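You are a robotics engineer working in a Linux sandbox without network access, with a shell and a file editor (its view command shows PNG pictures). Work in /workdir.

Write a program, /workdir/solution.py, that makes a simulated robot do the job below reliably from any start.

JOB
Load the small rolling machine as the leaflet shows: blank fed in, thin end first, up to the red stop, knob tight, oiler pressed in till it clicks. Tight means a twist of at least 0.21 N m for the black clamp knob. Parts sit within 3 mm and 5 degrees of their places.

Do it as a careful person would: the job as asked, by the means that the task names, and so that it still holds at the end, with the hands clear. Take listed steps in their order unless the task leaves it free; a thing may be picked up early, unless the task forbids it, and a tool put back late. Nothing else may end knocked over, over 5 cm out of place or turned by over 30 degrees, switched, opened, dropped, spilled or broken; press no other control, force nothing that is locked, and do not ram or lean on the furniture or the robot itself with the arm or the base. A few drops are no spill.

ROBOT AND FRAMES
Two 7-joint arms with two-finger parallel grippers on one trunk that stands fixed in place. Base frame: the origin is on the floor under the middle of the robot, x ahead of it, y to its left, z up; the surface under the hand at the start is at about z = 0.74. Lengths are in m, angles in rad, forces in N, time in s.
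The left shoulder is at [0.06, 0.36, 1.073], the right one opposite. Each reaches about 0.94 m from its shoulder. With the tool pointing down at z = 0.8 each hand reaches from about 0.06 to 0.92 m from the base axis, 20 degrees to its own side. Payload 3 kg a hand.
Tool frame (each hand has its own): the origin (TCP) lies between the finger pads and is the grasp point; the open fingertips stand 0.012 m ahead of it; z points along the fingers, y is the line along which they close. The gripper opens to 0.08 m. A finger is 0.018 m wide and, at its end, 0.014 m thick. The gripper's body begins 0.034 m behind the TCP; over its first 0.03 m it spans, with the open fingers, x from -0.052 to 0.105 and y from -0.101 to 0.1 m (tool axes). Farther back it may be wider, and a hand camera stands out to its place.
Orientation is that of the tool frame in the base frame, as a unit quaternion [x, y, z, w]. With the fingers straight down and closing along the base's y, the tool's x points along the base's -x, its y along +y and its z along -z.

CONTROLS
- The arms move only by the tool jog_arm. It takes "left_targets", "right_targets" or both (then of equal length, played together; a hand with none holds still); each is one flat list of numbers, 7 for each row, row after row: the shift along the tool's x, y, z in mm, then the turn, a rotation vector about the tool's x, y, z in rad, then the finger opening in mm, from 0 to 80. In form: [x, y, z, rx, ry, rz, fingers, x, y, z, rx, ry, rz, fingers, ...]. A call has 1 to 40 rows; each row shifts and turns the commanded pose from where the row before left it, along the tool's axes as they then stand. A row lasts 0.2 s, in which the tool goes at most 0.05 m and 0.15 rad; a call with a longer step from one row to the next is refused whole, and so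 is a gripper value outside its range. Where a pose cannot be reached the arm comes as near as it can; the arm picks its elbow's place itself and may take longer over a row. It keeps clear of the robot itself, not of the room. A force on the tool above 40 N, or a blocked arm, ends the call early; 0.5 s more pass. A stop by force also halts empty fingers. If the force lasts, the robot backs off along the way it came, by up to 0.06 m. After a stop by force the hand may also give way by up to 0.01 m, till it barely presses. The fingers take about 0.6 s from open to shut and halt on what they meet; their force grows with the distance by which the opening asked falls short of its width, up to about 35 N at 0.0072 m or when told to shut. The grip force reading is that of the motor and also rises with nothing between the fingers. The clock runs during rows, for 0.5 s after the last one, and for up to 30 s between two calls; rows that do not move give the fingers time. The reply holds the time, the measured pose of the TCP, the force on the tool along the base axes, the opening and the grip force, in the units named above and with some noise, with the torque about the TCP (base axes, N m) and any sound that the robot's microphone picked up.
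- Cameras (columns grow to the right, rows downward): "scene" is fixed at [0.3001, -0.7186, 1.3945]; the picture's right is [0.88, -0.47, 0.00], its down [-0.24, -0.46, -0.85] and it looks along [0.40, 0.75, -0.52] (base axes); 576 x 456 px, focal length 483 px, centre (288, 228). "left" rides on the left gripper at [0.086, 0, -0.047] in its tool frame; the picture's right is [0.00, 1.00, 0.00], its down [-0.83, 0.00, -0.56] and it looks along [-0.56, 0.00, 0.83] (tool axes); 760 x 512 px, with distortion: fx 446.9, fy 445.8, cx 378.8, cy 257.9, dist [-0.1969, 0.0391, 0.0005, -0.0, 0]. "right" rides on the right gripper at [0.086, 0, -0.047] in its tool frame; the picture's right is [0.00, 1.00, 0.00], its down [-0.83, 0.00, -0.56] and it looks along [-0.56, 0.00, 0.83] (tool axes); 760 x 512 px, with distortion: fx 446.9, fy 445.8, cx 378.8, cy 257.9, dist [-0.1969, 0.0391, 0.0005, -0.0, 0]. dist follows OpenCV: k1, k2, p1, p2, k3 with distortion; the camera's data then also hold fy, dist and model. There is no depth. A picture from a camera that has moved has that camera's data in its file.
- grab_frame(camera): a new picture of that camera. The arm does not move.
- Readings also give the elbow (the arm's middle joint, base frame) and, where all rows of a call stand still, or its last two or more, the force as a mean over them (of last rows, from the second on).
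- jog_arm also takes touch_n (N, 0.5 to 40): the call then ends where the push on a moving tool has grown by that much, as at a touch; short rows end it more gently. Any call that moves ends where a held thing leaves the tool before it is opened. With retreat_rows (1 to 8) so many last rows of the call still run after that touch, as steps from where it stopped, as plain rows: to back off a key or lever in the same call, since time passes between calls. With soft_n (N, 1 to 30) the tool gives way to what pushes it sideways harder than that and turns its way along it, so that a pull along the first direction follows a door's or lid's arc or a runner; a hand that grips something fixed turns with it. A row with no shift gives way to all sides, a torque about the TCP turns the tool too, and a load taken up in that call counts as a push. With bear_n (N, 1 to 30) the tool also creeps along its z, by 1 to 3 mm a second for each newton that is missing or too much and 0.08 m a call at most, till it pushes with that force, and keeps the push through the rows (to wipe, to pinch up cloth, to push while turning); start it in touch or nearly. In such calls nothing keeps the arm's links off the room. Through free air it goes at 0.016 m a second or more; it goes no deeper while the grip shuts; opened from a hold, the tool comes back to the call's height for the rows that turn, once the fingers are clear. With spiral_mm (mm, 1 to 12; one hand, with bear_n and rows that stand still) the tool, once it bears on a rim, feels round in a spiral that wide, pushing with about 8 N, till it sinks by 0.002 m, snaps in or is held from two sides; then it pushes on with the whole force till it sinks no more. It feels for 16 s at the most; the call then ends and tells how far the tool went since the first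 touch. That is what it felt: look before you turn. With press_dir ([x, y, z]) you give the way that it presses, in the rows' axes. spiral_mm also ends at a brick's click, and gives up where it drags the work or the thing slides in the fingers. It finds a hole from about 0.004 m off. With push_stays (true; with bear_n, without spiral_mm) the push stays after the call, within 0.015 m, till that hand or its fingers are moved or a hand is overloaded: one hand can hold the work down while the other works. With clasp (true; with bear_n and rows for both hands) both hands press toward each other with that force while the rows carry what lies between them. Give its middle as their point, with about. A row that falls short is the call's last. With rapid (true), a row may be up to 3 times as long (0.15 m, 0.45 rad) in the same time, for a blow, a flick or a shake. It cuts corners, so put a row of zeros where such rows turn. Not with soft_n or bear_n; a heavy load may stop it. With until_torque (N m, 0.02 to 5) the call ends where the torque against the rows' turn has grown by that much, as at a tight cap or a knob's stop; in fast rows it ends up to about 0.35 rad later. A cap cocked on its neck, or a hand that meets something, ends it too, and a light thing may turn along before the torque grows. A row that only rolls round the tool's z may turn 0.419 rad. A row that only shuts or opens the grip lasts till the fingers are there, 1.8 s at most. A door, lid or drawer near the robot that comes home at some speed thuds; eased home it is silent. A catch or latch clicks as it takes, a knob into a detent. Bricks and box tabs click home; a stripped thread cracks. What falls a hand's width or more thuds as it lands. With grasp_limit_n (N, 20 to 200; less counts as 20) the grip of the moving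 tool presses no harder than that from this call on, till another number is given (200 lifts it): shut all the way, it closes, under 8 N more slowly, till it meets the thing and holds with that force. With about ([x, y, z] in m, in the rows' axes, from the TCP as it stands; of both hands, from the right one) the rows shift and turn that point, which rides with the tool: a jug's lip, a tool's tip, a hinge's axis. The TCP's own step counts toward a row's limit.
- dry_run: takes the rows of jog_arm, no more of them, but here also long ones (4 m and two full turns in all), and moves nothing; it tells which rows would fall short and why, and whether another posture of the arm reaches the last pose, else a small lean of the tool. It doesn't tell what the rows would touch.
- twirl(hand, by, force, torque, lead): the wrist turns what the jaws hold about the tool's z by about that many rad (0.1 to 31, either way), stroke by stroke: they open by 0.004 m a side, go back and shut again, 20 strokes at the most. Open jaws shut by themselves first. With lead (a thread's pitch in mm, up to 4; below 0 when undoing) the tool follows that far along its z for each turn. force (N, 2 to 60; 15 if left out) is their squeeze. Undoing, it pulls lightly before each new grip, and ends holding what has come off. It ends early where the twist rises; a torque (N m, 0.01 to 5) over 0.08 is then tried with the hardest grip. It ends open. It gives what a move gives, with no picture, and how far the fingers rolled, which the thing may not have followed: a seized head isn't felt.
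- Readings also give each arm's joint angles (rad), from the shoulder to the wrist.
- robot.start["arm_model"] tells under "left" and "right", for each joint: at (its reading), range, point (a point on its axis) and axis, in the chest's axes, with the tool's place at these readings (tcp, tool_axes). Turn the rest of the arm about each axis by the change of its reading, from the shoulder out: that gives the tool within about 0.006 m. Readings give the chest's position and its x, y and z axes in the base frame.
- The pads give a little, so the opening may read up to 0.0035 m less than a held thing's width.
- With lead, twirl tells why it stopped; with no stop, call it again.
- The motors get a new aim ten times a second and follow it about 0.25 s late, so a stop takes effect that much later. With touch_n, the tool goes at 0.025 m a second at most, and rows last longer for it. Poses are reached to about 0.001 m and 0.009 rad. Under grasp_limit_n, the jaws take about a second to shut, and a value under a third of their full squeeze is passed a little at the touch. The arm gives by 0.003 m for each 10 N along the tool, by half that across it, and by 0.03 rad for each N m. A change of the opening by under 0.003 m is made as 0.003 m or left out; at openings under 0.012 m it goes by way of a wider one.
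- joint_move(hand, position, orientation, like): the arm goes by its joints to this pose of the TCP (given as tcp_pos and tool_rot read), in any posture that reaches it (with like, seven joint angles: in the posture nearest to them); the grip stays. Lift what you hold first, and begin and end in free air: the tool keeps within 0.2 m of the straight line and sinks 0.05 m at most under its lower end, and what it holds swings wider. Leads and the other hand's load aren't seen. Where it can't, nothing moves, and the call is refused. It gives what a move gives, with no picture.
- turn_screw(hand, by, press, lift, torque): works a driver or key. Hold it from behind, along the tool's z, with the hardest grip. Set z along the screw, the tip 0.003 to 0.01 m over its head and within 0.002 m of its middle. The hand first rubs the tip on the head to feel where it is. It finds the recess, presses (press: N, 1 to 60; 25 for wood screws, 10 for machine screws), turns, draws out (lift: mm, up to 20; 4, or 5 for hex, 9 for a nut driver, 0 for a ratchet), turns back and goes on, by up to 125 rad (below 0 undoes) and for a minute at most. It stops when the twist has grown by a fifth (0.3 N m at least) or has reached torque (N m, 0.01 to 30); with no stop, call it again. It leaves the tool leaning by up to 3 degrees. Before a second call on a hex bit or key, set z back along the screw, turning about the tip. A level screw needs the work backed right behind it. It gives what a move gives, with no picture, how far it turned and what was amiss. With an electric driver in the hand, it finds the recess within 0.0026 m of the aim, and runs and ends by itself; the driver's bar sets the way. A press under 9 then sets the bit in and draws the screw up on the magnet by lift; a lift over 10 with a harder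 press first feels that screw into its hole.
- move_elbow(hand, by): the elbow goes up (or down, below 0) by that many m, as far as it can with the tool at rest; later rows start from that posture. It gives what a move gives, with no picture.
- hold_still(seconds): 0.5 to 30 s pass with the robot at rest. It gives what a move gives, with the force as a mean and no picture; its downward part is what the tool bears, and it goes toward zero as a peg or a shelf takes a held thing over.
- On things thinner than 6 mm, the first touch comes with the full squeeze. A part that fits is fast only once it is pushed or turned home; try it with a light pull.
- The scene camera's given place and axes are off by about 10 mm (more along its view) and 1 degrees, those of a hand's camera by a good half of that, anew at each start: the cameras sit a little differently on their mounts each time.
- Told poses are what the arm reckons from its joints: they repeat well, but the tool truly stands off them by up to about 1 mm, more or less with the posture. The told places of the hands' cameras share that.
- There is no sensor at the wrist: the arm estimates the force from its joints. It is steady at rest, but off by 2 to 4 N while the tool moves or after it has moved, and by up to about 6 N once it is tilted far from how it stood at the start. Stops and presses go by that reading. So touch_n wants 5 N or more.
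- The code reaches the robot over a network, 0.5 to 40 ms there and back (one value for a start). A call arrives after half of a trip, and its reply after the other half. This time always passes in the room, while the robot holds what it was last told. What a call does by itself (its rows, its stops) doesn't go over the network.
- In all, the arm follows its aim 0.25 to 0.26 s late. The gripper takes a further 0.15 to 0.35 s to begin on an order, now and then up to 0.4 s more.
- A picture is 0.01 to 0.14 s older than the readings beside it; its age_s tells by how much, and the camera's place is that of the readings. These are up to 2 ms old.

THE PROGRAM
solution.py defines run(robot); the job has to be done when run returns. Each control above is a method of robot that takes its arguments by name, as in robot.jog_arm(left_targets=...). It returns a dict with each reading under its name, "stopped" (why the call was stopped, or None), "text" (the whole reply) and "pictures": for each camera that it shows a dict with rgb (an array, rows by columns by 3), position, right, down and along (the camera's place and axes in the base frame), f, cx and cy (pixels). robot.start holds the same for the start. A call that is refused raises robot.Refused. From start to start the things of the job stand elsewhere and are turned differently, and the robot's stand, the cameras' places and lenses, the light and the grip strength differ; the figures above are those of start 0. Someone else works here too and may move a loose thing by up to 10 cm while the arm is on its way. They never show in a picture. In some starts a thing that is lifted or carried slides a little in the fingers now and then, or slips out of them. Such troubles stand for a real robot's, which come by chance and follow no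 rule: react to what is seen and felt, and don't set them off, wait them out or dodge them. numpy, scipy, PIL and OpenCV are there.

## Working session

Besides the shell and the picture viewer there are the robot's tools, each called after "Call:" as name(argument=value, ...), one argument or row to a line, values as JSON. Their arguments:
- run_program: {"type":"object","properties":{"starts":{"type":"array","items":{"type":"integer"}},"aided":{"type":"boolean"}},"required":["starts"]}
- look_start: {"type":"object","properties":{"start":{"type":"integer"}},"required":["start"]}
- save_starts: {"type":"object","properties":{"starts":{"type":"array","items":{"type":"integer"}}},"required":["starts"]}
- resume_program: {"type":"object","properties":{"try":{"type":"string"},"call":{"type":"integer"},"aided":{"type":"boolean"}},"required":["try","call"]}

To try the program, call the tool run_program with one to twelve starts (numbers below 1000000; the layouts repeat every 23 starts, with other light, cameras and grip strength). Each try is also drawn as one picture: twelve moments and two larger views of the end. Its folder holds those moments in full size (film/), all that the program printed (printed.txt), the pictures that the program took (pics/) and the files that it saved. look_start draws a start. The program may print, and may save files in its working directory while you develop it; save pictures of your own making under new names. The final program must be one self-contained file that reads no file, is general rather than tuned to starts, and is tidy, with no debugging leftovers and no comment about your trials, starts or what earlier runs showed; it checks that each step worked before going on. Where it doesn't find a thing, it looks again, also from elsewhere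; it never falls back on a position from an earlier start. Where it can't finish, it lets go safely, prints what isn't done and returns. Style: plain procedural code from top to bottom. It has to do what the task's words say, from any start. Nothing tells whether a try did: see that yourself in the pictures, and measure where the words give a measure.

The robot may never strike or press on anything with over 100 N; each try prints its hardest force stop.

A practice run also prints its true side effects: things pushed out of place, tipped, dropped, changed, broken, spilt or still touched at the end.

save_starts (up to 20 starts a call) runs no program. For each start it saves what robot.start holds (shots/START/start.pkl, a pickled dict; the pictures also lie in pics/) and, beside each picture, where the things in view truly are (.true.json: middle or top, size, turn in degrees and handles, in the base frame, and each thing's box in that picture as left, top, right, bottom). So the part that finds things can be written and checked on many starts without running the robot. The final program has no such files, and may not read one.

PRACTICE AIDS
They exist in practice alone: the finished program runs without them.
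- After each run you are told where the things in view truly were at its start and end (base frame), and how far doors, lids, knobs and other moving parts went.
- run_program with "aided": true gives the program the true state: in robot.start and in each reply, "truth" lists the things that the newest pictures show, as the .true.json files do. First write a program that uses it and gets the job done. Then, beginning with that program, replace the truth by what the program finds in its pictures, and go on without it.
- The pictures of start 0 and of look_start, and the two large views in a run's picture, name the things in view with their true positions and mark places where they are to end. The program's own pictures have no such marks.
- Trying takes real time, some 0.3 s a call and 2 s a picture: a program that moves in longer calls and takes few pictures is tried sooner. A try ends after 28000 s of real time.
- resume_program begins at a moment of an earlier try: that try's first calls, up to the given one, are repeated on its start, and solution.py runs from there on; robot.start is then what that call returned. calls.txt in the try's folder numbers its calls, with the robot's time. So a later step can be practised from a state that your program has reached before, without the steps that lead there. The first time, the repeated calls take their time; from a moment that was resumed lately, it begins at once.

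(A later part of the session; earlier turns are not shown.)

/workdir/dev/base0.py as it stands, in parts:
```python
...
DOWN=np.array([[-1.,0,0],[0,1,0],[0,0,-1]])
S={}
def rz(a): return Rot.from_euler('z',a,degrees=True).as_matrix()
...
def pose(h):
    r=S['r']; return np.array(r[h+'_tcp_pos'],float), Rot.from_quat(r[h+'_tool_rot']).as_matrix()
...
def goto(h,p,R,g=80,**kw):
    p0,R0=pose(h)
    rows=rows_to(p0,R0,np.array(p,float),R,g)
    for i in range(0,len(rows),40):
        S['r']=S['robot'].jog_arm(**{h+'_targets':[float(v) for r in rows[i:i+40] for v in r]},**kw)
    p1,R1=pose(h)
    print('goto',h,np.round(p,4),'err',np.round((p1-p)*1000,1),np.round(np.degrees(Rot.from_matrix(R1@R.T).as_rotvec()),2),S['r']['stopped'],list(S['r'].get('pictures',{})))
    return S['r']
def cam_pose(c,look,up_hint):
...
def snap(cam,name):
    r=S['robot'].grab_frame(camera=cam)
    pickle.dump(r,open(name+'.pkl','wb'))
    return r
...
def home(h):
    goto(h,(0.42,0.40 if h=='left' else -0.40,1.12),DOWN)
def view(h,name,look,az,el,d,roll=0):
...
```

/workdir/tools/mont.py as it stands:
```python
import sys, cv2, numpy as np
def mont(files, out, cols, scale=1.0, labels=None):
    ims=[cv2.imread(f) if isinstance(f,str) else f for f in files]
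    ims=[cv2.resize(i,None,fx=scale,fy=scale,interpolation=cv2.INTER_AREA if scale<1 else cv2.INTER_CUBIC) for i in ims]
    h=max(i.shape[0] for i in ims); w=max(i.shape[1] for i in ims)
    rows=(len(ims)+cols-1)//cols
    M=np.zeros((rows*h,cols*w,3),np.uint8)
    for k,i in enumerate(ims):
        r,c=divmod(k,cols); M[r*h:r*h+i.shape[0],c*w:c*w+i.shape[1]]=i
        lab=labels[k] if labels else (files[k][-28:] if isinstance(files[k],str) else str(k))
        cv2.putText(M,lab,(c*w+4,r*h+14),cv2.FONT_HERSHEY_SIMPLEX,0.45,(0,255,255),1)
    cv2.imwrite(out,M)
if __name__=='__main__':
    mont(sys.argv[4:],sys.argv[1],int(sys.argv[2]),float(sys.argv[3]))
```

Call:
run_program(
  starts=[19],
  aided=true,
)

```text
start 19: the program ran to its end; ended at 73 s after 62 calls; force stops 0; side effects: none; picture: runs/004_start19/film.png
truly, at the start (base frame, m): green vee rest middle [0.635, 0.068, 0.769], turned 45.0 degrees; green vee rest middle [0.568, 0.226, 0.769], turned 120.0 degrees; red depth stop middle [0.745, 0.351, 0.796], turned -66.0 degrees; bronze guide bush middle [0.565, 0.288, 0.756], turned 3.0 degrees; short steel blank middle [0.685, -0.12, 0.766], turned -90.0 degrees; blue pusher block middle [0.621, -0.227, 0.774], turned 148.0 degrees; clear die guard middle [0.794, -0.202, 0.803], turned -51.0 degrees; black clamp knob middle [0.585, -0.12, 0.752], turned -36.0 degrees; brass drip oiler middle [0.64, 0.329, 0.752], turned -43.0 degrees; leaflet middle [1.025, -0.192, 0.873], turned -85.0 degrees
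truly, at the end (base frame, m): green vee rest middle [0.635, 0.068, 0.769], turned 45.0 degrees; green vee rest middle [0.568, 0.226, 0.769], turned 120.0 degrees; red depth stop middle [0.745, 0.351, 0.796], turned -66.0 degrees; bronze guide bush middle [0.565, 0.288, 0.756], turned 3.0 degrees; short steel blank middle [0.685, -0.12, 0.766], turned -90.0 degrees; blue pusher block middle [0.621, -0.227, 0.774], turned 148.0 degrees; clear die guard middle [0.794, -0.202, 0.803], turned -51.0 degrees; black clamp knob middle [0.585, -0.12, 0.752], turned -36.0 degrees; brass drip oiler middle [0.64, 0.329, 0.752], turned -43.0 degrees
  0.04] None []
goto right [ 0.6721 -0.0721  0.9666] err [ 0.5  0.3 -0.2] [-0.14 -0.05  0.08] None []
r6 margin 0.253
goto right [ 0.6726 -0.0718  0.97  ] err [-0.1 -0.2 -0.3] [-0.06  0.15  0.11] None []
goto right [ 0.5953 -0.12    0.97  ] err [-0.7  0.  -0.1] [0.33 0.02 0.15] None []
goto right [ 0.5953 -0.12    0.9279] err [0.4 0.2 0.9] [-0.19 -0.22 -0.48] None []
r7 margin 0.113
goto right [ 0.5957 -0.1198  0.97  ] err [-0.3  0.2 -1. ] [ 0.1  -0.    0.13] None []
goto right [ 0.7372 -0.1943  0.9899] err [ 0.1  0.3 -0.5] [0.3  0.22 0.52] None []
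goto right [ 0.7372 -0.1943  0.9899] err [ 0.3 -0.3  0.5] [-0.16 -0.36 -0.24] None []
r8 margin 0.136
goto right [ 0.6711 -0.2001  0.9899] err [-0.3  0.6  0.1] [-0.05  0.3  -0.2 ] None []
goto right [ 0.42 -0.4   1.12] err [ 1.9 -0.3  0.7] [0.11 0.11 0.34] None []
skip l0 [0.757 0.12  1.036] -0.04037382142992885
skip l1 [0.811 0.16  0.936] -0.08307858801305001
l2 margin 0.075
goto left [0.42   0.3993 1.1202] err [0.  0.1 0. ] [0. 0. 0.] None []
goto left [0.7373 0.14   0.97  ] err [ 0.4  0.5 -0.8] [ 0.23  0.16 -0.01] None []
goto left [0.7373 0.14   0.9433] err [-0.2 -1.2  0.8] [-0.23 -0.19  0.01] None []
l3 margin 0.221
goto left [0.7371 0.1388 0.97  ] err [-0.2  0.8  0.5] [ 0.   -0.11  0.  ] None []
goto left [0.6564 0.14   0.97  ] err [ 0.2  0.5 -0.8] [-0.14  0.17  0.21] None []
goto left [0.6564 0.14   0.9253] err [ 0.  -0.4  0.8] [ 0.39 -0.07 -0.29] None []
l4 margin 0.019
goto left [0.6564 0.1396 0.97  ] err [-0.7 -0.5  0.1] [-0.11  0.   -0.02] None []
goto left [0.7646 0.1583 0.9765] err [ 0.4  0.8 -0.5] [-0.45 -0.04 -0.15] None []
goto left [0.7646 0.1583 0.9765] err [-0.2 -0.1 -0.9] [ 0.43 -0.07 -0.12] None []
l5 margin 0.042
goto left [0.7537 0.0886 0.9736] err [ 0.7 -0.   1. ] [ 0.05 -0.05  0.46] None []
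l6 margin 0.046
goto left [0.7573 0.1506 0.9952] err [ 0.2 -0.5 -0.2] [-0.23  0.24 -0.48] None []
l7 margin 0.179
goto left [0.7575 0.1501 0.995 ] err [ 0.1  0.1 -0.3] [0.09 0.03 0.41] None []
goto left [0.6166 0.22   0.97  ] err [-0.7  0.5 -0.6] [ 0.14 -0.3   0.21] None []
goto left [0.6166 0.22   0.9001] err [ 0.3 -0.3 -0.2] [-0.16  0.17 -0.33] None []
l8 margin 0.229
goto left [0.6169 0.2197 0.97  ] err [0.1 0.2 0.8] [-0.   -0.11  0.  ] None []
goto left [0.5986 0.1613 0.97  ] err [ 0.5 -0.6 -0.1] [-0.05  0.06  0.46] None []
goto left [0.5986 0.1613 0.9272] err [-0.1  0.1  0.3] [ 0.24 -0.15 -0.36] None []
goto left [0.42 0.4  1.12] err [ 0.2  0.1 -0.8] [-0.34  0.23 -0.11] None []
66.76639819145203
```

```bash
cd /workdir; cut -c1-400 runs/004_start19/printed.txt | head -8; grep -E "skip|margin" runs/004_start19/printed.txt; ls runs/004_start19/pics/*.png; python3 - <<'E'
import pickle,cv2,glob,sys
sys.path.insert(0,'tools')
from mont import mont
for g in 'rl':
    fs=sorted(glob.glob(f'runs/004_start19/{g}?.pkl'))
    ims=[list(pickle.load(open(f,'rb'))['pictures'].values())[0]['rgb'][:,:,::-1].copy() for f in fs]
    mont(ims[:6],f'view/{g}.png',2,1,[f[-6:] for f in fs])
E
```

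```text
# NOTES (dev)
Deadline 25 Dec 
[{'name': 'green vee rest', 'centre': [0.635, 0.068, 0.769], 'size': [0.024, 0.04, 0.057], 'yaw': 45.0, 'tilt': 0, 'foot_top_z': [0.74, 0.797]}, {'name': 'green vee rest', 'centre': [0.568, 0.226, 0.769], 'size': [0.024, 0.04, 0.057], 'yaw': 120.0, 'tilt': 0, 'foot_top_z': [0.74, 0.797]}, {'name': 'red depth stop', 'centre': [0.745, 0.351, 0.796], 'size': [0.026, 0.026, 0.112], 'yaw': -66.0, 'tilt
goto left [0.42 0.4  1.12] err [ 0.3 -0.8 -0.1] [-0.11 -0.11  0.  ] None []
skip r0 [ 0.757 -0.05   1.036] -0.06224166131997866
skip r1 [ 0.77  -0.12   0.919] 0.004302710859317771
r2 margin 0.023
goto right [ 0.6486 -0.2484  1.0339] err [-0.3  0.   0.3] [0. 0. 0.] None []
skip r0 [ 0.757 -0.05   1.036] -0.06224166131997866
skip r1 [ 0.77  -0.12   0.919] 0.004302710859317771
r2 margin 0.023
r3 margin 0.038
skip r4 [ 0.78  -0.018  0.987] -0.006983619757692128
r5 margin 0.117
r6 margin 0.253
r7 margin 0.113
r8 margin 0.136
skip l0 [0.757 0.12  1.036] -0.04037382142992885
skip l1 [0.811 0.16  0.936] -0.08307858801305001
l2 margin 0.075
l3 margin 0.221
l4 margin 0.019
l5 margin 0.042
l6 margin 0.046
l7 margin 0.179
l8 margin 0.229
runs/004_start19/pics/000_left.png
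runs/004_start19/pics/000_right.png
runs/004_start19/pics/000_scene.png
runs/004_start19/pics/007_right.png
runs/004_start19/pics/012_right.png
runs/004_start19/pics/019_right.png
runs/004_start19/pics/024_right.png
runs/004_start19/pics/031_right.png
runs/004_start19/pics/034_right.png
runs/004_start19/pics/042_left.png
runs/004_start19/pics/047_left.png
runs/004_start19/pics/053_left.png
runs/004_start19/pics/057_left.png
runs/004_start19/pics/061_left.png
runs/004_start19/pics/067_left.png
runs/004_start19/pics/073_left.png
```

View /workdir/view/r.png

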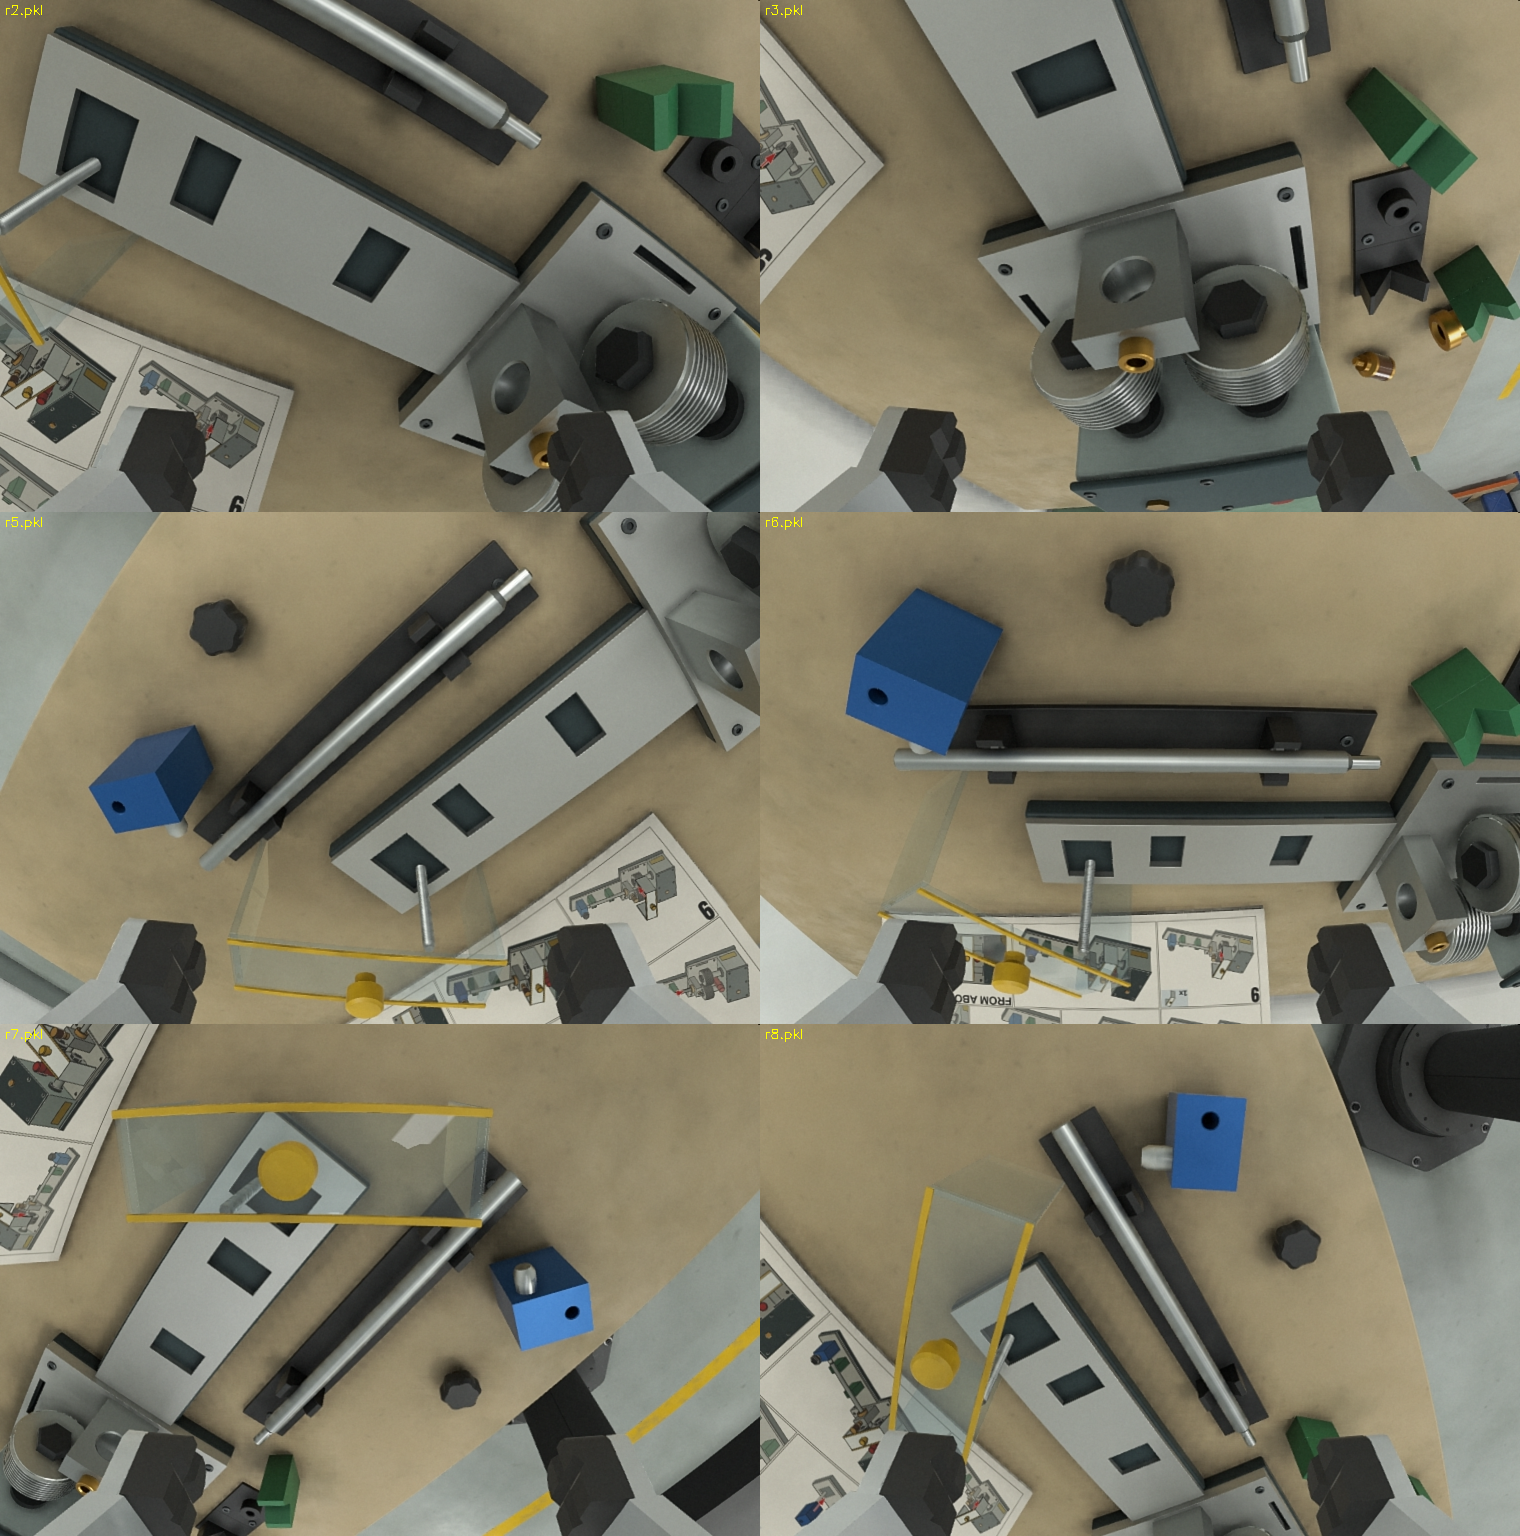

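View /workdir/view/l.png

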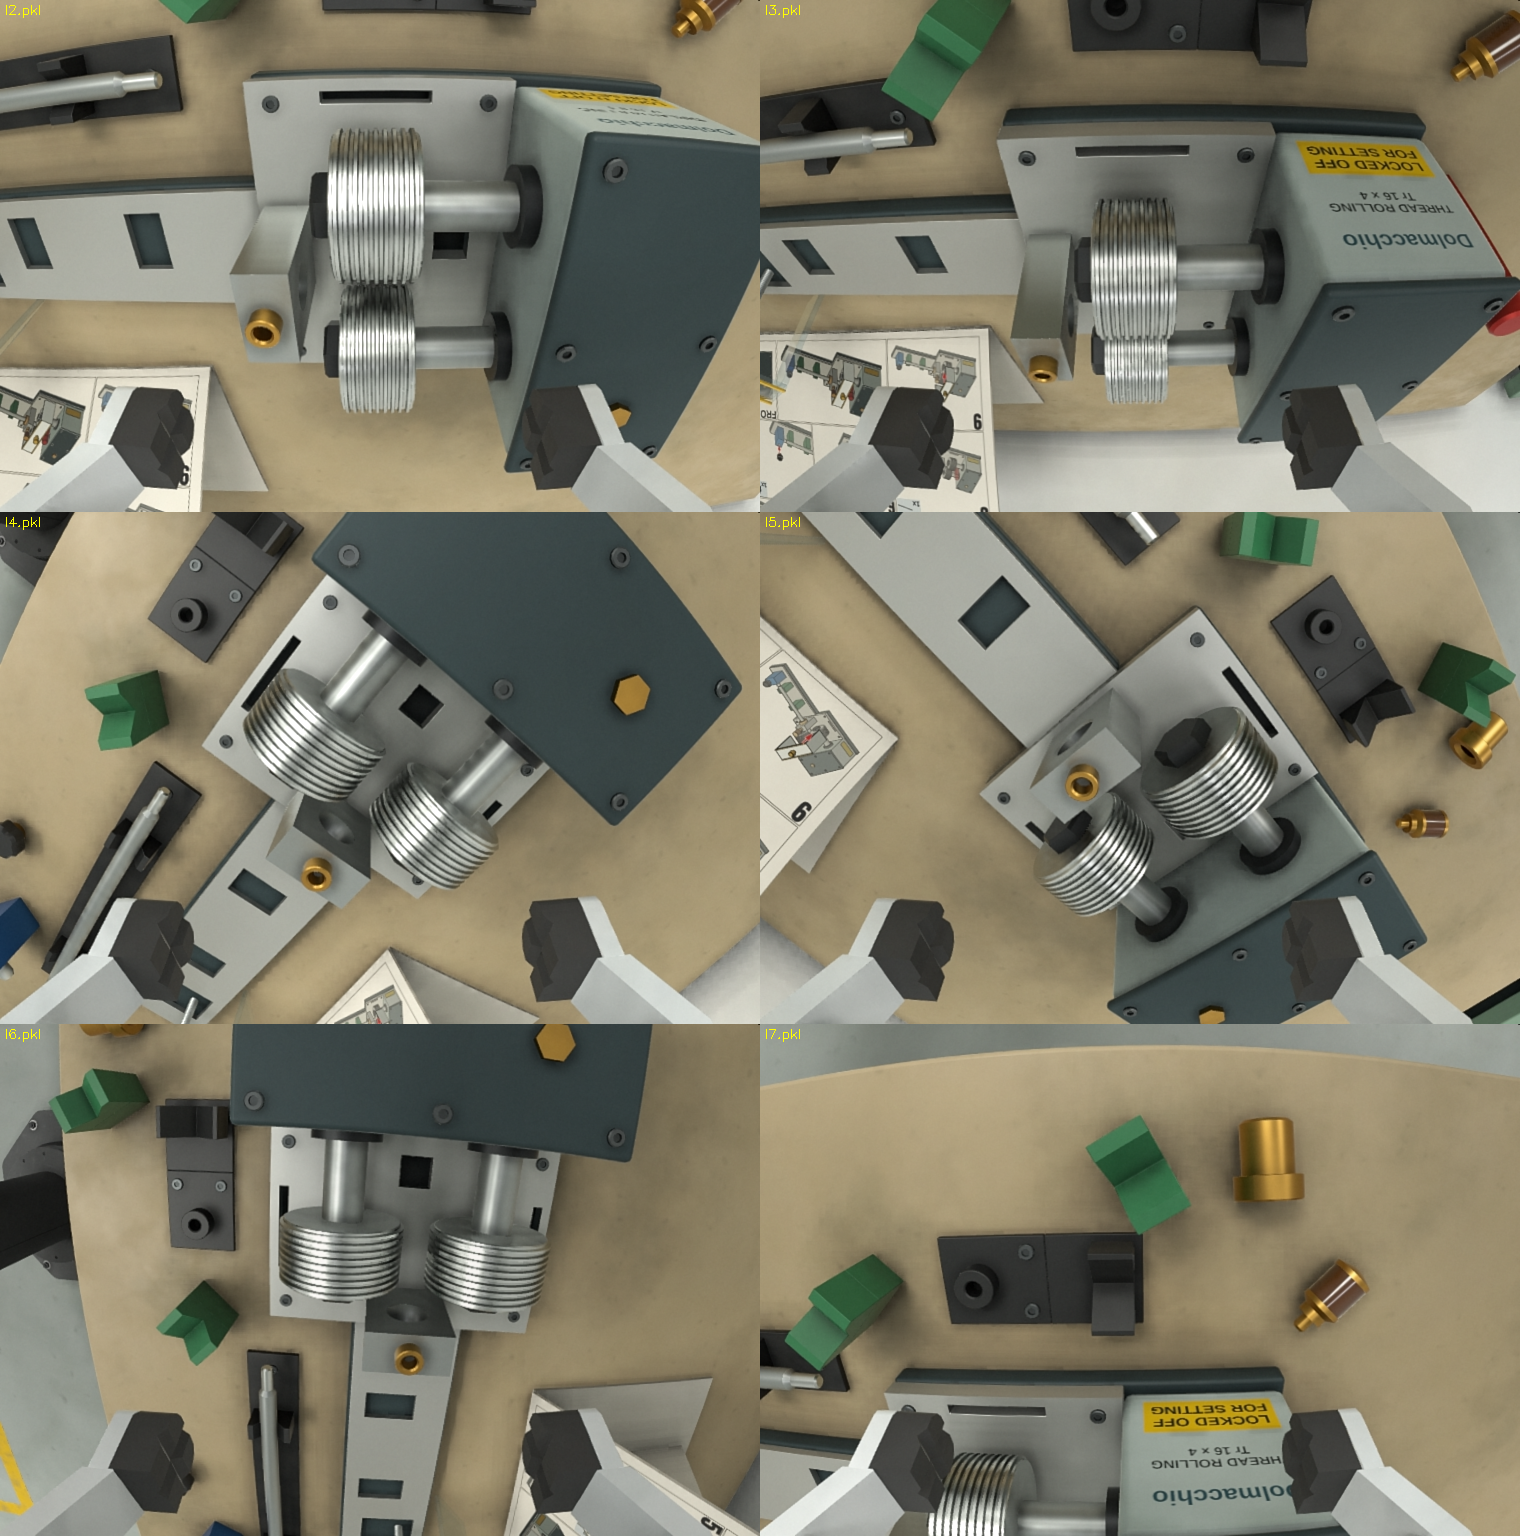

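```bash
cd /workdir; cat > tools/tri.py <<'E'
import pickle,numpy as np,cv2,sys
from scipy.optimize import least_squares
from scipy.spatial.transform import Rotation as Rot
np.set_printoptions(suppress=True,precision=4,linewidth=150)
def load(f):
    r=pickle.load(open(f,'rb'));c,p=list(r['pictures'].items())[0];p=dict(p);p['cam']=c;p['r']=r
    R=np.array([p['right'],p['down'],p['along']]).T;u,_,vt=np.linalg.svd(R);p['R']=u@vt;p['t']=np.array(p['position']);return p
def proj(p,X,m=np.zeros(6)):
    R=p['R']@Rot.from_rotvec(m[3:]).as_matrix();t=p['t']+p['R']@m[:3]
    c=(np.atleast_2d(X)-t)@R;x=c[:,0]/c[:,2];y=c[:,1]/c[:,2];k1,k2,p1,p2,k3=p['dist'];r2=x*x+y*y;d=1+k1*r2+k2*r2*r2
    return np.c_[p['f']*(x*d+2*p1*x*y)+p['cx'],p['fy']*(y*d+p1*(r2+2*y*y))+p['cy']]
if __name__=='__main__':
  V={n:load(f'runs/004_start19/{n}.pkl') for n in 'r2 r3 r5 r6 r7 r8 l2 l3 l4 l5 l6 l7 l8'.split()}
  P={
  'A--':dict(r2=(372,227),r3=(334,40),r5=(545,711),r6=(521,835),r7=(202,1353),l2=(126,214),l4=(242,869),l5=(244,576)),
  'A-+':dict(r2=(409,246),r3=(355,90),r5=(576,692),r6=(552,835),r7=(189,1373),l2=(165,213),l5=(269,606)),
  'A++':dict(r2=(371,302),r3=(273,117),r5=(605,736),r6=(539,865),r7=(151,1347),l2=(171,267),l5=(224,648)),
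  'A+-':dict(r2=(333,283),r3=(253,71),r5=(574,755),r6=(510,865),r7=(164,1327),l2=(136,268),l5=(198,620)),
  'B--':dict(r2=(197,136),r5=(432,804),r6=(391,836),r7=(271,1274),r8=(327,1363)),
  'B-+':dict(r2=(241,159),r5=(462,784),r6=(425,836),r7=(255,1295),r8=(344,1384)),
  'B++':dict(r2=(211,225),r5=(493,822),r6=(420,866),r7=(207,1260),r8=(303,1406)),
  'B+-':dict(r2=(170,204),r5=(465,837),r6=(389,866),r7=(224,1238),r8=(286,1386)),
  'C--':dict(r2=(77,89),r5=(371,859),r6=(302,840),r8=(279,1303)),
  'C-+':dict(r2=(138,120),r5=(412,833),r6=(353,840),r8=(299,1332)),
  'C++':dict(r2=(110,202),r5=(448,873),r6=(351,876),r8=(250,1360)),
  'C+-':dict(r2=(57,170),r5=(408,895),r6=(307,876)),
  'rail--':dict(r2=(49,36),r5=(330,855),r6=(267,824),r8=(280,1258)),
  'rail+-':dict(r2=(19,171),r5=(402,912),r6=(281,882),r8=(191,1308)),
  'studtop':dict(r2=(2,226),r5=(429,943),r6=(324,950),r8=(227,1400)),
  'studfoot':dict(r2=(94,164),r5=(420,869),r6=(330,864),r8=(248,1339)),
  'plate--':dict(r2=(594,198),r3=(543,171),l2=(244,82),l3=(238,139),l4=(203,745),l5=(437,608),l6=(270,1314)),
  'plate+-':dict(r2=(398,418),r3=(218,259),l4=(418,897),l5=(221,794),l6=(526,1332)),
  'plate-+':dict(l2=(517,78),l3=(516,136)),
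  'screw--':dict(r2=(604,231),r3=(526,194),l2=(270,103),l3=(267,158),l4=(226,741),l5=(437,640),l6=(286,1300)),
  'screw-+':dict(r2=(714,313),l2=(488,103),l3=(486,155),l4=(330,602),l5=(534,770),l6=(289,1141)),
  'screw+-':dict(r2=(426,423),r3=(245,269),l4=(417,880),l5=(244,797),l6=(513,1317)),
  'screw++':dict(l4=(527,770),l6=(542,1164)),
  'slot--':dict(r2=(640,244),r3=(540,226),l2=(320,91),l3=(316,146),l5=(471,667)),
  'slot-+':dict(r2=(696,284),r3=(548,287),l2=(432,91),l3=(429,145),l5=(518,731),l4=(294,635),l6=(280,1186)),
  'slot+-':dict(r2=(633,253),r3=(530,228),l2=(321,103),l3=(317,156),l5=(462,675)),
  'slot++':dict(r2=(688,294),r3=(538,289),l2=(431,102),l3=(428,155),l5=(508,738),l4=(301,641),l6=(289,1186)),
  'farslot++':dict(l4=(502,805),l6=(542,1208)),
  'stop-+':dict(l2=(468,232),l4=(418,684),l6=(400,1155)),
  'stop++':dict(l2=(467,258),l4=(443,704),l6=(432,1157)),
  'stop+-':dict(l2=(433,259),l4=(423,727),l6=(431,1189)),
  'stop--':dict(l4=(399,707),l6=(399,1187)),
  'socket':dict(r3=(376,361),l2=(263,332),l3=(282,375),l4=(316,877),l5=(323,785),l6=(409,1361),r6=(676,946)),
  'hold--':dict(r3=(439,346),l2=(229,273),l3=(251,338),l4=(268,860),l5=(337,739),l6=(362,1335)),
  'hold-+':dict(l2=(288,274),l3=(299,338),l4=(286,829),l5=(378,762)),
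  'hold+-':dict(r3=(313,346),l4=(345,907),l5=(271,791),l2=(247,361)),
  'bore':dict(r2=(510,387),r3=(367,279),r6=(647,901),l5=(312,741),r5=(726,668)),
  'gscrew--':dict(l2=(615,170),l3=(583,314),l4=(349,555),l5=(608,879),l6=(254,1100)),
  'gscrew0-':dict(l2=(566,353),l3=(527,395),l4=(503,688),l5=(480,955),l6=(443,1113)),
  'gscrew+-':dict(l2=(526,464),l4=(618,801),l5=(359,1005),l6=(616,1137)),
  'gscrew++':dict(l2=(650,451),l4=(723,688)),
  'gscrew0+':dict(l2=(708,344),l3=(650,386),l4=(619,557),l5=(538,1008)),
  'plug':dict(l2=(620,415),l4=(632,695),l5=(452,1017),l6=(556,1043)),
  'gtop--':dict(l2=(587,133),l3=(564,283),l4=(312,561),l5=(616,851),l6=(231,1124)),
  'gtop+-':dict(l2=(506,471),l3=(479,442),l4=(614,826),l5=(348,1003),l6=(632,1162)),
  'base-+':dict(l2=(660,84),l3=(665,124),l7=(524,1377)),
  'bolt1':dict(r2=(619,357),r3=(472,307),l5=(417,741)),
  'fxboss':dict(r2=(728,163),r3=(642,211),l4=(186,615),l5=(567,627),l6=(196,1224),l7=(212,1289)),
  'fx--':dict(l4=(148,619),l5=(573,576),l6=(171,1246),l7=(178,1237)),
  'fx+-':dict(l4=(206,661),l5=(511,623),l6=(235,1250),l7=(192,1323)),
  'fx-+':dict(l6=(167,1099),l7=(383,1234)),
  'fxv':dict(l5=(653,703),l6=(157,1140),l7=(373,1250)),
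  'rack-+':dict(r2=(547,97),r5=(494,541),r6=(617,711),r8=(508,1417),l2=(172,35),l6=(248,1350),l4=(157,762)),
  'rack++':dict(r2=(499,165),r5=(539,594),r8=(470,1435),l2=(182,110),l6=(299,1353),l4=(201,795)),
  'rack--':dict(r5=(194,830),r8=(334,1106)),
  'rack+-':dict(r5=(235,860),r8=(279,1139)),
  'blanktip':dict(r2=(538,141),r3=(541,80),r5=(528,574),r6=(620,763),r7=(260,1441),r8=(492,1443),l2=(158,81),l3=(149,137),l4=(164,792),l6=(268,1369)),
  'blanksh':dict(r2=(502,118),r3=(533,34),r5=(497,599),r6=(590,763),l2=(120,84),l3=(114,142)),
  'blankend':dict(r5=(205,864),r6=(135,760),r7=(518,1183),r8=(301,1128)),
  'gknob':dict(r5=(364,1003),r6=(251,980),r7=(288,1172),r8=(173,1368)),
  'knob':dict(r5=(215,628),r6=(380,592),r7=(461,1391),r8=(538,1247)),
  'pushhole':dict(r5=(118,806),r6=(118,696),r7=(572,1312),r8=(450,1120)),
  'push1':dict(r5=(89,787),r6=(96,654),r8=(486,1099)),
  'pushpin':dict(r7=(524,1267),r8=(382,1157)),
  'leaf':dict(r2=(293,390),r5=(653,814),r3=(124,165),l2=(209,367),l4=(390,948),l5=(137,738),l6=(532,1388)),
  }
  names=list(P)
  def res(x,mounts=True):
    o=[]
    for i,n in enumerate(names):
        for v,uv in P[n].items():
            m=x[:6] if v[0]=='r' else x[6:12]
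            o.append(proj(V[v],x[12+3*i:15+3*i],m)[0]-(uv[0],uv[1]%512))
    return np.r_[np.ravel(o),x[:3]/0.005,x[3:6]/0.01,x[6:9]/0.005,x[9:12]/0.01]
  x0=np.r_[np.zeros(12),np.tile([0.75,0.0,0.76],len(names))]
  for i,n in enumerate(names):
    x0[12+3*i:15+3*i]=least_squares(lambda X:np.ravel([proj(V[v],X)[0]-(uv[0],uv[1]%512) for v,uv in P[n].items()]),[0.75,0,0.76]).x
  s=least_squares(res,x0,loss='soft_l1',x_scale=0.001,max_nfev=25)
  print('mounts',s.x[:6],s.x[6:12]);r=res(s.x);k=0
  for i,n in enumerate(names):
    e=np.hypot(*r[k:k+2*len(P[n])].reshape(-1,2).T);k+=2*len(P[n])
    print(f'{n:10s}',np.round((s.x[12+3*i:15+3*i]-(0.77,0.1,0.74))*1000,1),np.round(e,1))
E
python3 tools/tri.py
```

```text
mounts [-0.0001 -0.0008  0.0019  0.0043  0.0055 -0.0101] [ 0.0059  0.0017 -0.0022 -0.0118  0.0034  0.0064]
A--        [  -3.1 -112.6   17.5] [ 2.   1.3  2.7  3.   3.3  3.7 18.8  1.8]
A-+        [ -3.3 -89.   19.9] [2.5 0.4 0.6 1.1 2.2 3.7 0.7]
A++        [ 35.5 -90.3  22.5] [1.  3.8 1.2 1.6 0.1 1.3 0.7]
A+-        [  35.2 -114.4   21.7] [0.8 1.1 1.9 1.1 0.8 3.6 1.1]
B--        [  -4.6 -209.8   21.8] [1.  0.4 0.6 1.9 2.2]
B-+        [  -4.4 -185.8   21.3] [0.6 3.5 0.6 1.5 1.8]
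B++        [  36.7 -186.3   21.5] [0.6 3.8 0.6 1.1 1.8]
B+-        [  35.8 -210.1   22.4] [0.5 2.5 1.3 1.3 1.4]
C--        [   0.9 -275.2   22.7] [0.6 0.5 0.6 4.8]
C-+        [   2.9 -240.3   19.9] [1.  5.4 2.9 6.3]
C++        [  52.  -241.8   21.4] [0.6 2.8 0.2 4.4]
C+-        [  49.  -277.2   23.7] [3.7 3.8 0.3]
rail--     [ -18.7 -298.5   22.3] [3.9 5.2 1.2 7.3]
rail+-     [  63.7 -301.5   19.1] [0.4 0.9 2.4 2.4]
studtop    [  36.9 -256.3   91.9] [1.  0.5 0.8 2.6]
studfoot   [  38.4 -258.    18. ] [1.2 0.2 0.7 1.4]
plate--    [-79.9 -23.1  26.2] [4.9 5.2 0.3 1.1 0.4 0.8 1.5]
plate+-    [112.8 -22.6  25.9] [6.7 1.3 1.1 1.8 0.7]
plate-+    [-82.2 115.8  30.8] [0.6 0.5]
screw--    [-68.6  -9.5  28.6] [0.7 0.5 0.9 0.2 0.5 1.  0.2]
screw-+    [-68.4 103.   28.4] [0.6 0.3 0.2 0.9 1.  0.4]
screw+-    [ 99.6 -10.   28.7] [0.3 1.1 0.6 0.8 0.4]
screw++    [ 99.3 103.   29.5] [0.5 0.5]
slot--     [-74.   16.6  27.3] [0.7 0.4 0.5 0.3 2.2]
slot-+     [-74.1  73.2  27. ] [2.5 0.2 0.9 0.9 1.  0.2 0.3]
slot+-     [-67.8  16.6  27.4] [0.5 0.6 0.1 0.5 2.9]
slot++     [-67.6  73.1  26.9] [0.4 0.3 0.7 0.9 1.9 1.2 0.4]
farslot++  [105.5  73.1  27.3] [0.3 0.3]
stop-+     [ 4.  98.6 33.1] [2.3 0.9 1.7]
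stop++     [24.9 99.5 29. ] [0.2 0.8 0.7]
stop+-     [26.3 78.9 27.5] [0.2 1.4 1. ]
stop--     [ 5.6 78.5 24.5] [0.9 1.2]
socket     [ 15.8  -6.3 108.2] [0.9 0.2 1.1 0.7 2.  1.1 2.1]
hold--     [-10.3 -16.9 104.8] [20.1  7.4  8.2  1.9 11.9 36.6]
hold-+     [-10.4   5.3 100.3] [3.5 1.6 5.6 1.1]
hold+-     [ 41.6 -17.9 100.9] [2.  2.2 1.1 4.3]
bore       [ 17.3 -17.4  68.7] [0.4 1.  1.2 1.9 0.5]
gscrew--   [-66.6 126.2 124. ] [0.4 0.8 0.2 1.8 1. ]
gscrew0-   [ 15.8 126.4 123.9] [0.5 1.9 0.9 0.9 0.8]
gscrew+-   [101.3 126.4 118.8] [5.5 0.4 7.1 1.2]
gscrew++   [ 96.5 199.9 125.2] [0.3 0.3]
gscrew0+   [ 15.1 199.8 124.5] [0.4 0.4 0.5 0.9]
plug       [ 60.8 163.3 126.6] [7.1 0.4 0.5 1.8]
gtop--     [-77.8 115.7 118.7] [0.4 3.6 1.6 4.  1. ]
gtop+-     [108.7 116.2 121.3] [0.3 0.4 0.5 3.9 2.9]
base-+     [-82.6 209.3  13.7] [0.7 1.2 2. ]
bolt1      [-26.8  19.4  70.2] [0.4 0.5 0.8]
fxboss     [-140.    38.4   15.5] [0.3 1.3 0.1 1.1 2.1 1.1]
fx--       [-165.4   17.3    3.6] [1.3 1.  0.5 0.5]
fx+-       [-113.8   17.6    3.7] [1.  0.5 0.7 0.9]
fx-+       [-164.6  128.8    2.9] [0.2 0.1]
fxv        [-162.4  119.5   23.9] [ 1.4 28.   8.9]
rack-+     [-105.6  -69.5    2.5] [0.5 1.2 1.4 1.4 1.2 0.4 1.2]
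rack++     [-63.  -69.2   3.8] [0.3 0.3 3.8 0.6 1.9 0.4]
rack--     [-106.  -369.9    3.8] [0.5 0.4]
rack+-     [ -63.3 -370.3    4. ] [0.2 0.2]
blanktip   [-84.5 -70.3  26.9] [2.1 0.1 2.  1.9 1.8 0.4 0.8 1.3 1.4 1.6]
blanksh    [-84.5 -91.9  27.5] [1.8 1.2 1.3 3.2 1.5 3.2]
blankend   [ -86.4 -368.    30. ] [0.9 2.9 2.1 2.9]
gknob      [  24.8 -302.   121. ] [0.6 1.5 0.3 0.8]
knob       [-184.4 -219.6   19.2] [1.9 0.7 1.7 0.4]
pushhole   [-161.8 -333.1   67.1] [0.7 0.6 0.3 0.7]
push1      [-183.5 -334.5   67.9] [0.3 0.2 0.1]
pushpin    [-120.2 -331.9   55.1] [0.1 0.1]
leaf       [142.7 -92.1   3.8] [0.6 1.2 0.5 2.3 1.1 0.3 4.2]
```

```bash
cd /workdir; cat dev/base0.py > solution.py; cat >> solution.py <<'E'
def run(robot):
    S['robot']=robot;S['r']=robot.start
    home('left')
    h='right'
    view(h,'a0',(0.585,-0.12,0.755),10,15,0.14)
    view(h,'a1',(0.621,-0.227,0.775),0,15,0.16)
    view(h,'a2',(0.621,-0.227,0.775),60,15,0.16)
    view(h,'a3',(0.794,-0.202,0.82),40,20,0.26)
    view(h,'a4',(0.794,-0.202,0.83),0,40,0.22)
    goto(h,(0.45,-0.2,1.0),DOWN)
    p0,_=pose(h);print(p0)
    for row in [(0,0,0),(0,0,0),(1,0,0),(1,0,0),(1,0,0),(0,0,0),(0,.5,0),(0,.5,0),(0,.5,0),(0,0,.3),(0,0,.3),(0,0,.3),(10,0,0),(-10,0,0),(10,0,0),(-10,0,0),(10,0,0),(-10,0,0)]:
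        S['r']=r=robot.jog_arm(right_targets=[*row,0,0,0,80]);p,R=pose(h)
        print(row,np.round((p-p0)*1000,1),np.round(np.degrees(Rot.from_matrix(R@DOWN.T).as_rotvec()),2),r['right_force'],r['t'])
    home(h)
    h='left'
    view(h,'b0',(0.565,0.288,0.756),0,15,0.14)
    view(h,'b1',(0.568,0.226,0.765),20,12,0.15)
    view(h,'b2',(0.64,0.329,0.752),-60,30,0.14)
    view(h,'b3',(0.745,0.351,0.80),-20,20,0.18)
    view(h,'b4',(0.745,0.351,0.80),-70,20,0.18)
    view(h,'b5',(0.565,0.288,0.756),-85,20,0.15)
    view(h,'b6',(0.78,0.17,0.80),0,20,0.26)
    goto(h,(0.55,0.3,1.05),DOWN)
    for k,(yaw,tilt) in enumerate([(0,0),(90,0),(-90,0),(45,0)]):
        goto('left',(0.52,0.10,1.0),rz(yaw)@DOWN)
        if k==0:
            p,R=cam_pose(np.array((0.5,-0.24,1.06)),(0.5,0.1,1.06),(0,0,1));goto('right',p,R)
        snap('right',f'h{k}')
    S['r']=robot.jog_arm(left_targets=[0,0,0,0,0,0,20]);
    goto('left',(0.52,0.06,1.03),rz(-90)@DOWN,g=20)
    snap('right','h4');snap('left','h5')
E
```

```text
(no output)
```

Call:
run_program(
  starts=[19],
)

```text
start 19: the program ran to its end; ended at 112 s after 95 calls; force stops 0; side effects: none; picture: runs/005_start19/film.png
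truly, at the start (base frame, m): green vee rest middle [0.635, 0.068, 0.769], turned 45.0 degrees; green vee rest middle [0.568, 0.226, 0.769], turned 120.0 degrees; red depth stop middle [0.745, 0.351, 0.796], turned -66.0 degrees; bronze guide bush middle [0.565, 0.288, 0.756], turned 3.0 degrees; short steel blank middle [0.685, -0.12, 0.766], turned -90.0 degrees; blue pusher block middle [0.621, -0.227, 0.774], turned 148.0 degrees; clear die guard middle [0.794, -0.202, 0.803], turned -51.0 degrees; black clamp knob middle [0.585, -0.12, 0.752], turned -36.0 degrees; brass drip oiler middle [0.64, 0.329, 0.752], turned -43.0 degrees; leaflet middle [1.025, -0.192, 0.873], turned -85.0 degrees
truly, at the end (base frame, m): green vee rest middle [0.635, 0.068, 0.769], turned 45.0 degrees; green vee rest middle [0.568, 0.226, 0.769], turned 120.0 degrees; red depth stop middle [0.745, 0.351, 0.796], turned -66.0 degrees; bronze guide bush middle [0.565, 0.288, 0.756], turned 3.0 degrees; short steel blank middle [0.685, -0.12, 0.766], turned -90.0 degrees; blue pusher block middle [0.621, -0.227, 0.774], turned 148.0 degrees; clear die guard middle [0.794, -0.202, 0.803], turned -51.0 degrees; black clamp knob middle [0.585, -0.12, 0.752], turned -36.0 degrees; brass drip oiler middle [0.64, 0.329, 0.752], turned -43.0 degrees
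, 0.4, 0.8] 43.1
(-10, 0, 0) [-3.4  0.9 -0.2] [ 0.   -0.11 -0.11] [-0.9, 0.7, 0.3] 43.8
goto right [ 0.42 -0.4   1.12] err [0.3 0.2 0.7] [0.34 0.   0.11] None []
b0 margin 0.406
goto left [0.4196 0.3996 1.1201] err [-0.2  0.   0.1] [0. 0. 0.] None []
goto left [0.5256 0.288  0.97  ] err [ 1.  -0.6 -0.5] [ 0.04 -0.06 -0.11] None []
goto left [0.5256 0.288  0.8129] err [ 0.4  0.1 78.6] [0.13 0.31 0.29] None []
b1 margin 0.391
goto left [0.526  0.2881 0.97  ] err [ 0.4 -0.2  0.2] [-0.39  0.15 -0.27] None []
goto left [0.519  0.2082 0.97  ] err [-0.1  1.3 -1.6] [ 0.41 -0.29  0.14] None []
goto left [0.519  0.2082 0.8218] err [-0.5 -1.7  0.4] [ 0.17 -0.18  0.04] None []
b2 margin 0.271
goto left [0.5185 0.2065 0.97  ] err [1.  1.1 0.3] [-0.4   0.45 -0.13] None []
goto left [0.6283 0.3492 0.97  ] err [-0.7  0.5  0.3] [ 0.16 -0.21 -0.27] None []
goto left [0.6283 0.3492 0.8171] err [-0.3 -0.7  0.1] [-0.26  0.25  0.37] None []
b3 margin 0.281
goto left [0.628  0.3485 0.97  ] err [ 0.3 -0.1 -0.6] [0.14 0.08 0.16] None []
goto left [0.6774 0.3756 0.97  ] err [0.1 0.3 1. ] [ 0.15 -0.18 -0.03] None []
goto left [0.6774 0.3756 0.8738] err [-0.  -0.2  0. ] [-0.21  0.11 -0.29] None []
b4 margin 0.164
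goto left [0.6774 0.3754 0.97  ] err [-0.1  0.3  0.3] [ 0.02  0.11 -0.01] None []
goto left [0.7204 0.4186 0.97  ] err [ 0.2 -0.6 -0.7] [ 0.22 -0.2  -0.07] None []
goto left [0.7204 0.4186 0.8738] err [-0.3 -0.9  0.4] [-0.2   0.09 -0.  ] None []
b5 margin 0.301
goto left [0.7201 0.4177 0.97  ] err [-0.2 -0.1  0. ] [ 0.11 -0.03  0.09] None []
goto left [0.5612 0.3315 0.97  ] err [0.5 0.8 0. ] [-0.07  0.13  0.41] None []
goto left [0.5612 0.3315 0.8195] err [ 0.1 -0.3  0.2] [ 0.12 -0.19 -0.08] None []
b6 margin 0.3
goto left [0.5613 0.3312 0.97  ] err [-0.1 -0.3 -1. ] [ 0.1   0.06 -0.1 ] None []
goto left [0.6329 0.17   0.97  ] err [0.1 0.8 1.2] [-0.21  0.05  0.29] None []
goto left [0.6329 0.17   0.9011] err [ 0.1 -1.4 -0.6] [-0.08 -0.31 -0.51] None []
goto left [0.55 0.3  1.05] err [0.5 0.2 1.2] [0.34 0.34 0.  ] None []
goto left [0.52 0.1  1.  ] err [0.7 1.3 0.4] [ 0.   -0.23  0.23] None []
goto right [ 0.5    -0.1528  1.1047] err [ 0.5 -0.1 -1.2] [-0.17  0.18  0.  ] None []
goto left [0.52 0.1  1.  ] err [-0.5 -1.   0.8] [-0.32 -0.16 -0.16] None []
goto left [0.52 0.1  1.  ] err [-0.3 -0.9  0.8] [ 0.16  0.16 -0.16] None []
goto left [0.52 0.1  1.  ] err [-0.5 -0.7  0.2] [-0.11 -0.04  0.65] None []
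goto left [0.52 0.06 1.03] err [-0.2 -0.8  1.5] [ 0.24  0.08 -0.16] None []
```

```bash
cd /workdir; grep -E "^\(|skip" runs/005_start19/printed.txt;  cat > tools/pk.py <<'E'
import pickle,cv2,glob,sys
sys.path.insert(0,'/workdir/tools')
from mont import mont
out,cols,scale,rot=sys.argv[1],int(sys.argv[2]),float(sys.argv[3]),int(sys.argv[4])
fs=sys.argv[5:]
ims=[list(pickle.load(open(f,'rb'))['pictures'].values())[0]['rgb'][:,:,::-1].copy() for f in fs]
if rot: ims=[cv2.rotate(i,cv2.ROTATE_180) for i in ims]
mont(ims,out,cols,scale,[f[-6:] for f in fs])
E
python3 tools/pk.py view/a.png 2 1 1 runs/005_start19/{a0,a1,a2,a3,b1,b2,b3,b5}.pkl; python3 tools/pk.py view/h.png 2 1 1 runs/005_start19/{h0,h1,h4,h5}.pkl
```

```text
(0, 0, 0) [ 0.2 -0.3  0.4] [ 0.   -0.23 -0.11] [-0.5, 0.6, -0.3] 31.6
(0, 0, 0) [ 0.2 -0.2  0.4] [ 0.   -0.23 -0.11] [-0.5, 0.5, -0.4] 32.4
(1, 0, 0) [-1.4 -0.5  0.4] [ 0.   -0.23 -0.11] [-0.5, 0.6, -0.2] 33.1
(1, 0, 0) [-1.9  0.   0.3] [ 0.   -0.23 -0.11] [-0.3, 0.5, -0.3] 33.8
(1, 0, 0) [-2.6 -0.5  0.2] [ 0.   -0.23 -0.11] [-0.3, 0.7, -0.2] 34.5
(0, 0, 0) [-2.6 -0.5  0.2] [ 0.   -0.23 -0.11] [-0.2, 0.8, -0.2] 35.2
(0, 0.5, 0) [-3.5  0.2  0.5] [ 0.   -0.23 -0.11] [0.0, 0.5, -0.4] 35.9
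(0, 0.5, 0) [-2.8  0.6  0.5] [ 0.   -0.23 -0.11] [-0.3, 0.1, -0.3] 36.6
(0, 0.5, 0) [-2.8  0.7  0.5] [ 0.   -0.23 -0.11] [-0.3, 0.2, -0.4] 37.4
(0, 0, 0.3) [-2.8  0.7  0.5] [ 0.   -0.23 -0.11] [-0.3, 0.1, -0.3] 38.1
(0, 0, 0.3) [-2.8  0.7  0.5] [ 0.   -0.23 -0.11] [-0.4, 0.2, -0.4] 38.8
(0, 0, 0.3) [-3.   0.8 -0.8] [ 0.   -0.23 -0.11] [-0.5, 0.1, -0.3] 39.5
(10, 0, 0) [-13.1   1.5  -0.4] [ 0.   -0.34 -0.11] [-0.1, 0.3, 0.0] 40.2
(-10, 0, 0) [-3.   0.9 -0.4] [ 0.   -0.11 -0.11] [-0.9, 0.4, 0.4] 40.9
(10, 0, 0) [-13.1   1.3  -0.4] [ 0.   -0.34 -0.11] [-0.4, 0.2, 1.1] 41.7
(-10, 0, 0) [-3.1  1.  -0.4] [ 0.   -0.11 -0.11] [-1.2, -0.1, 0.8] 42.4
(10, 0, 0) [-13.    1.3  -0.5] [ 0.   -0.34 -0.11] [-0.4, 0.4, 0.8] 43.1
(-10, 0, 0) [-3.4  0.9 -0.2] [ 0.   -0.11 -0.11] [-0.9, 0.7, 0.3] 43.8
```

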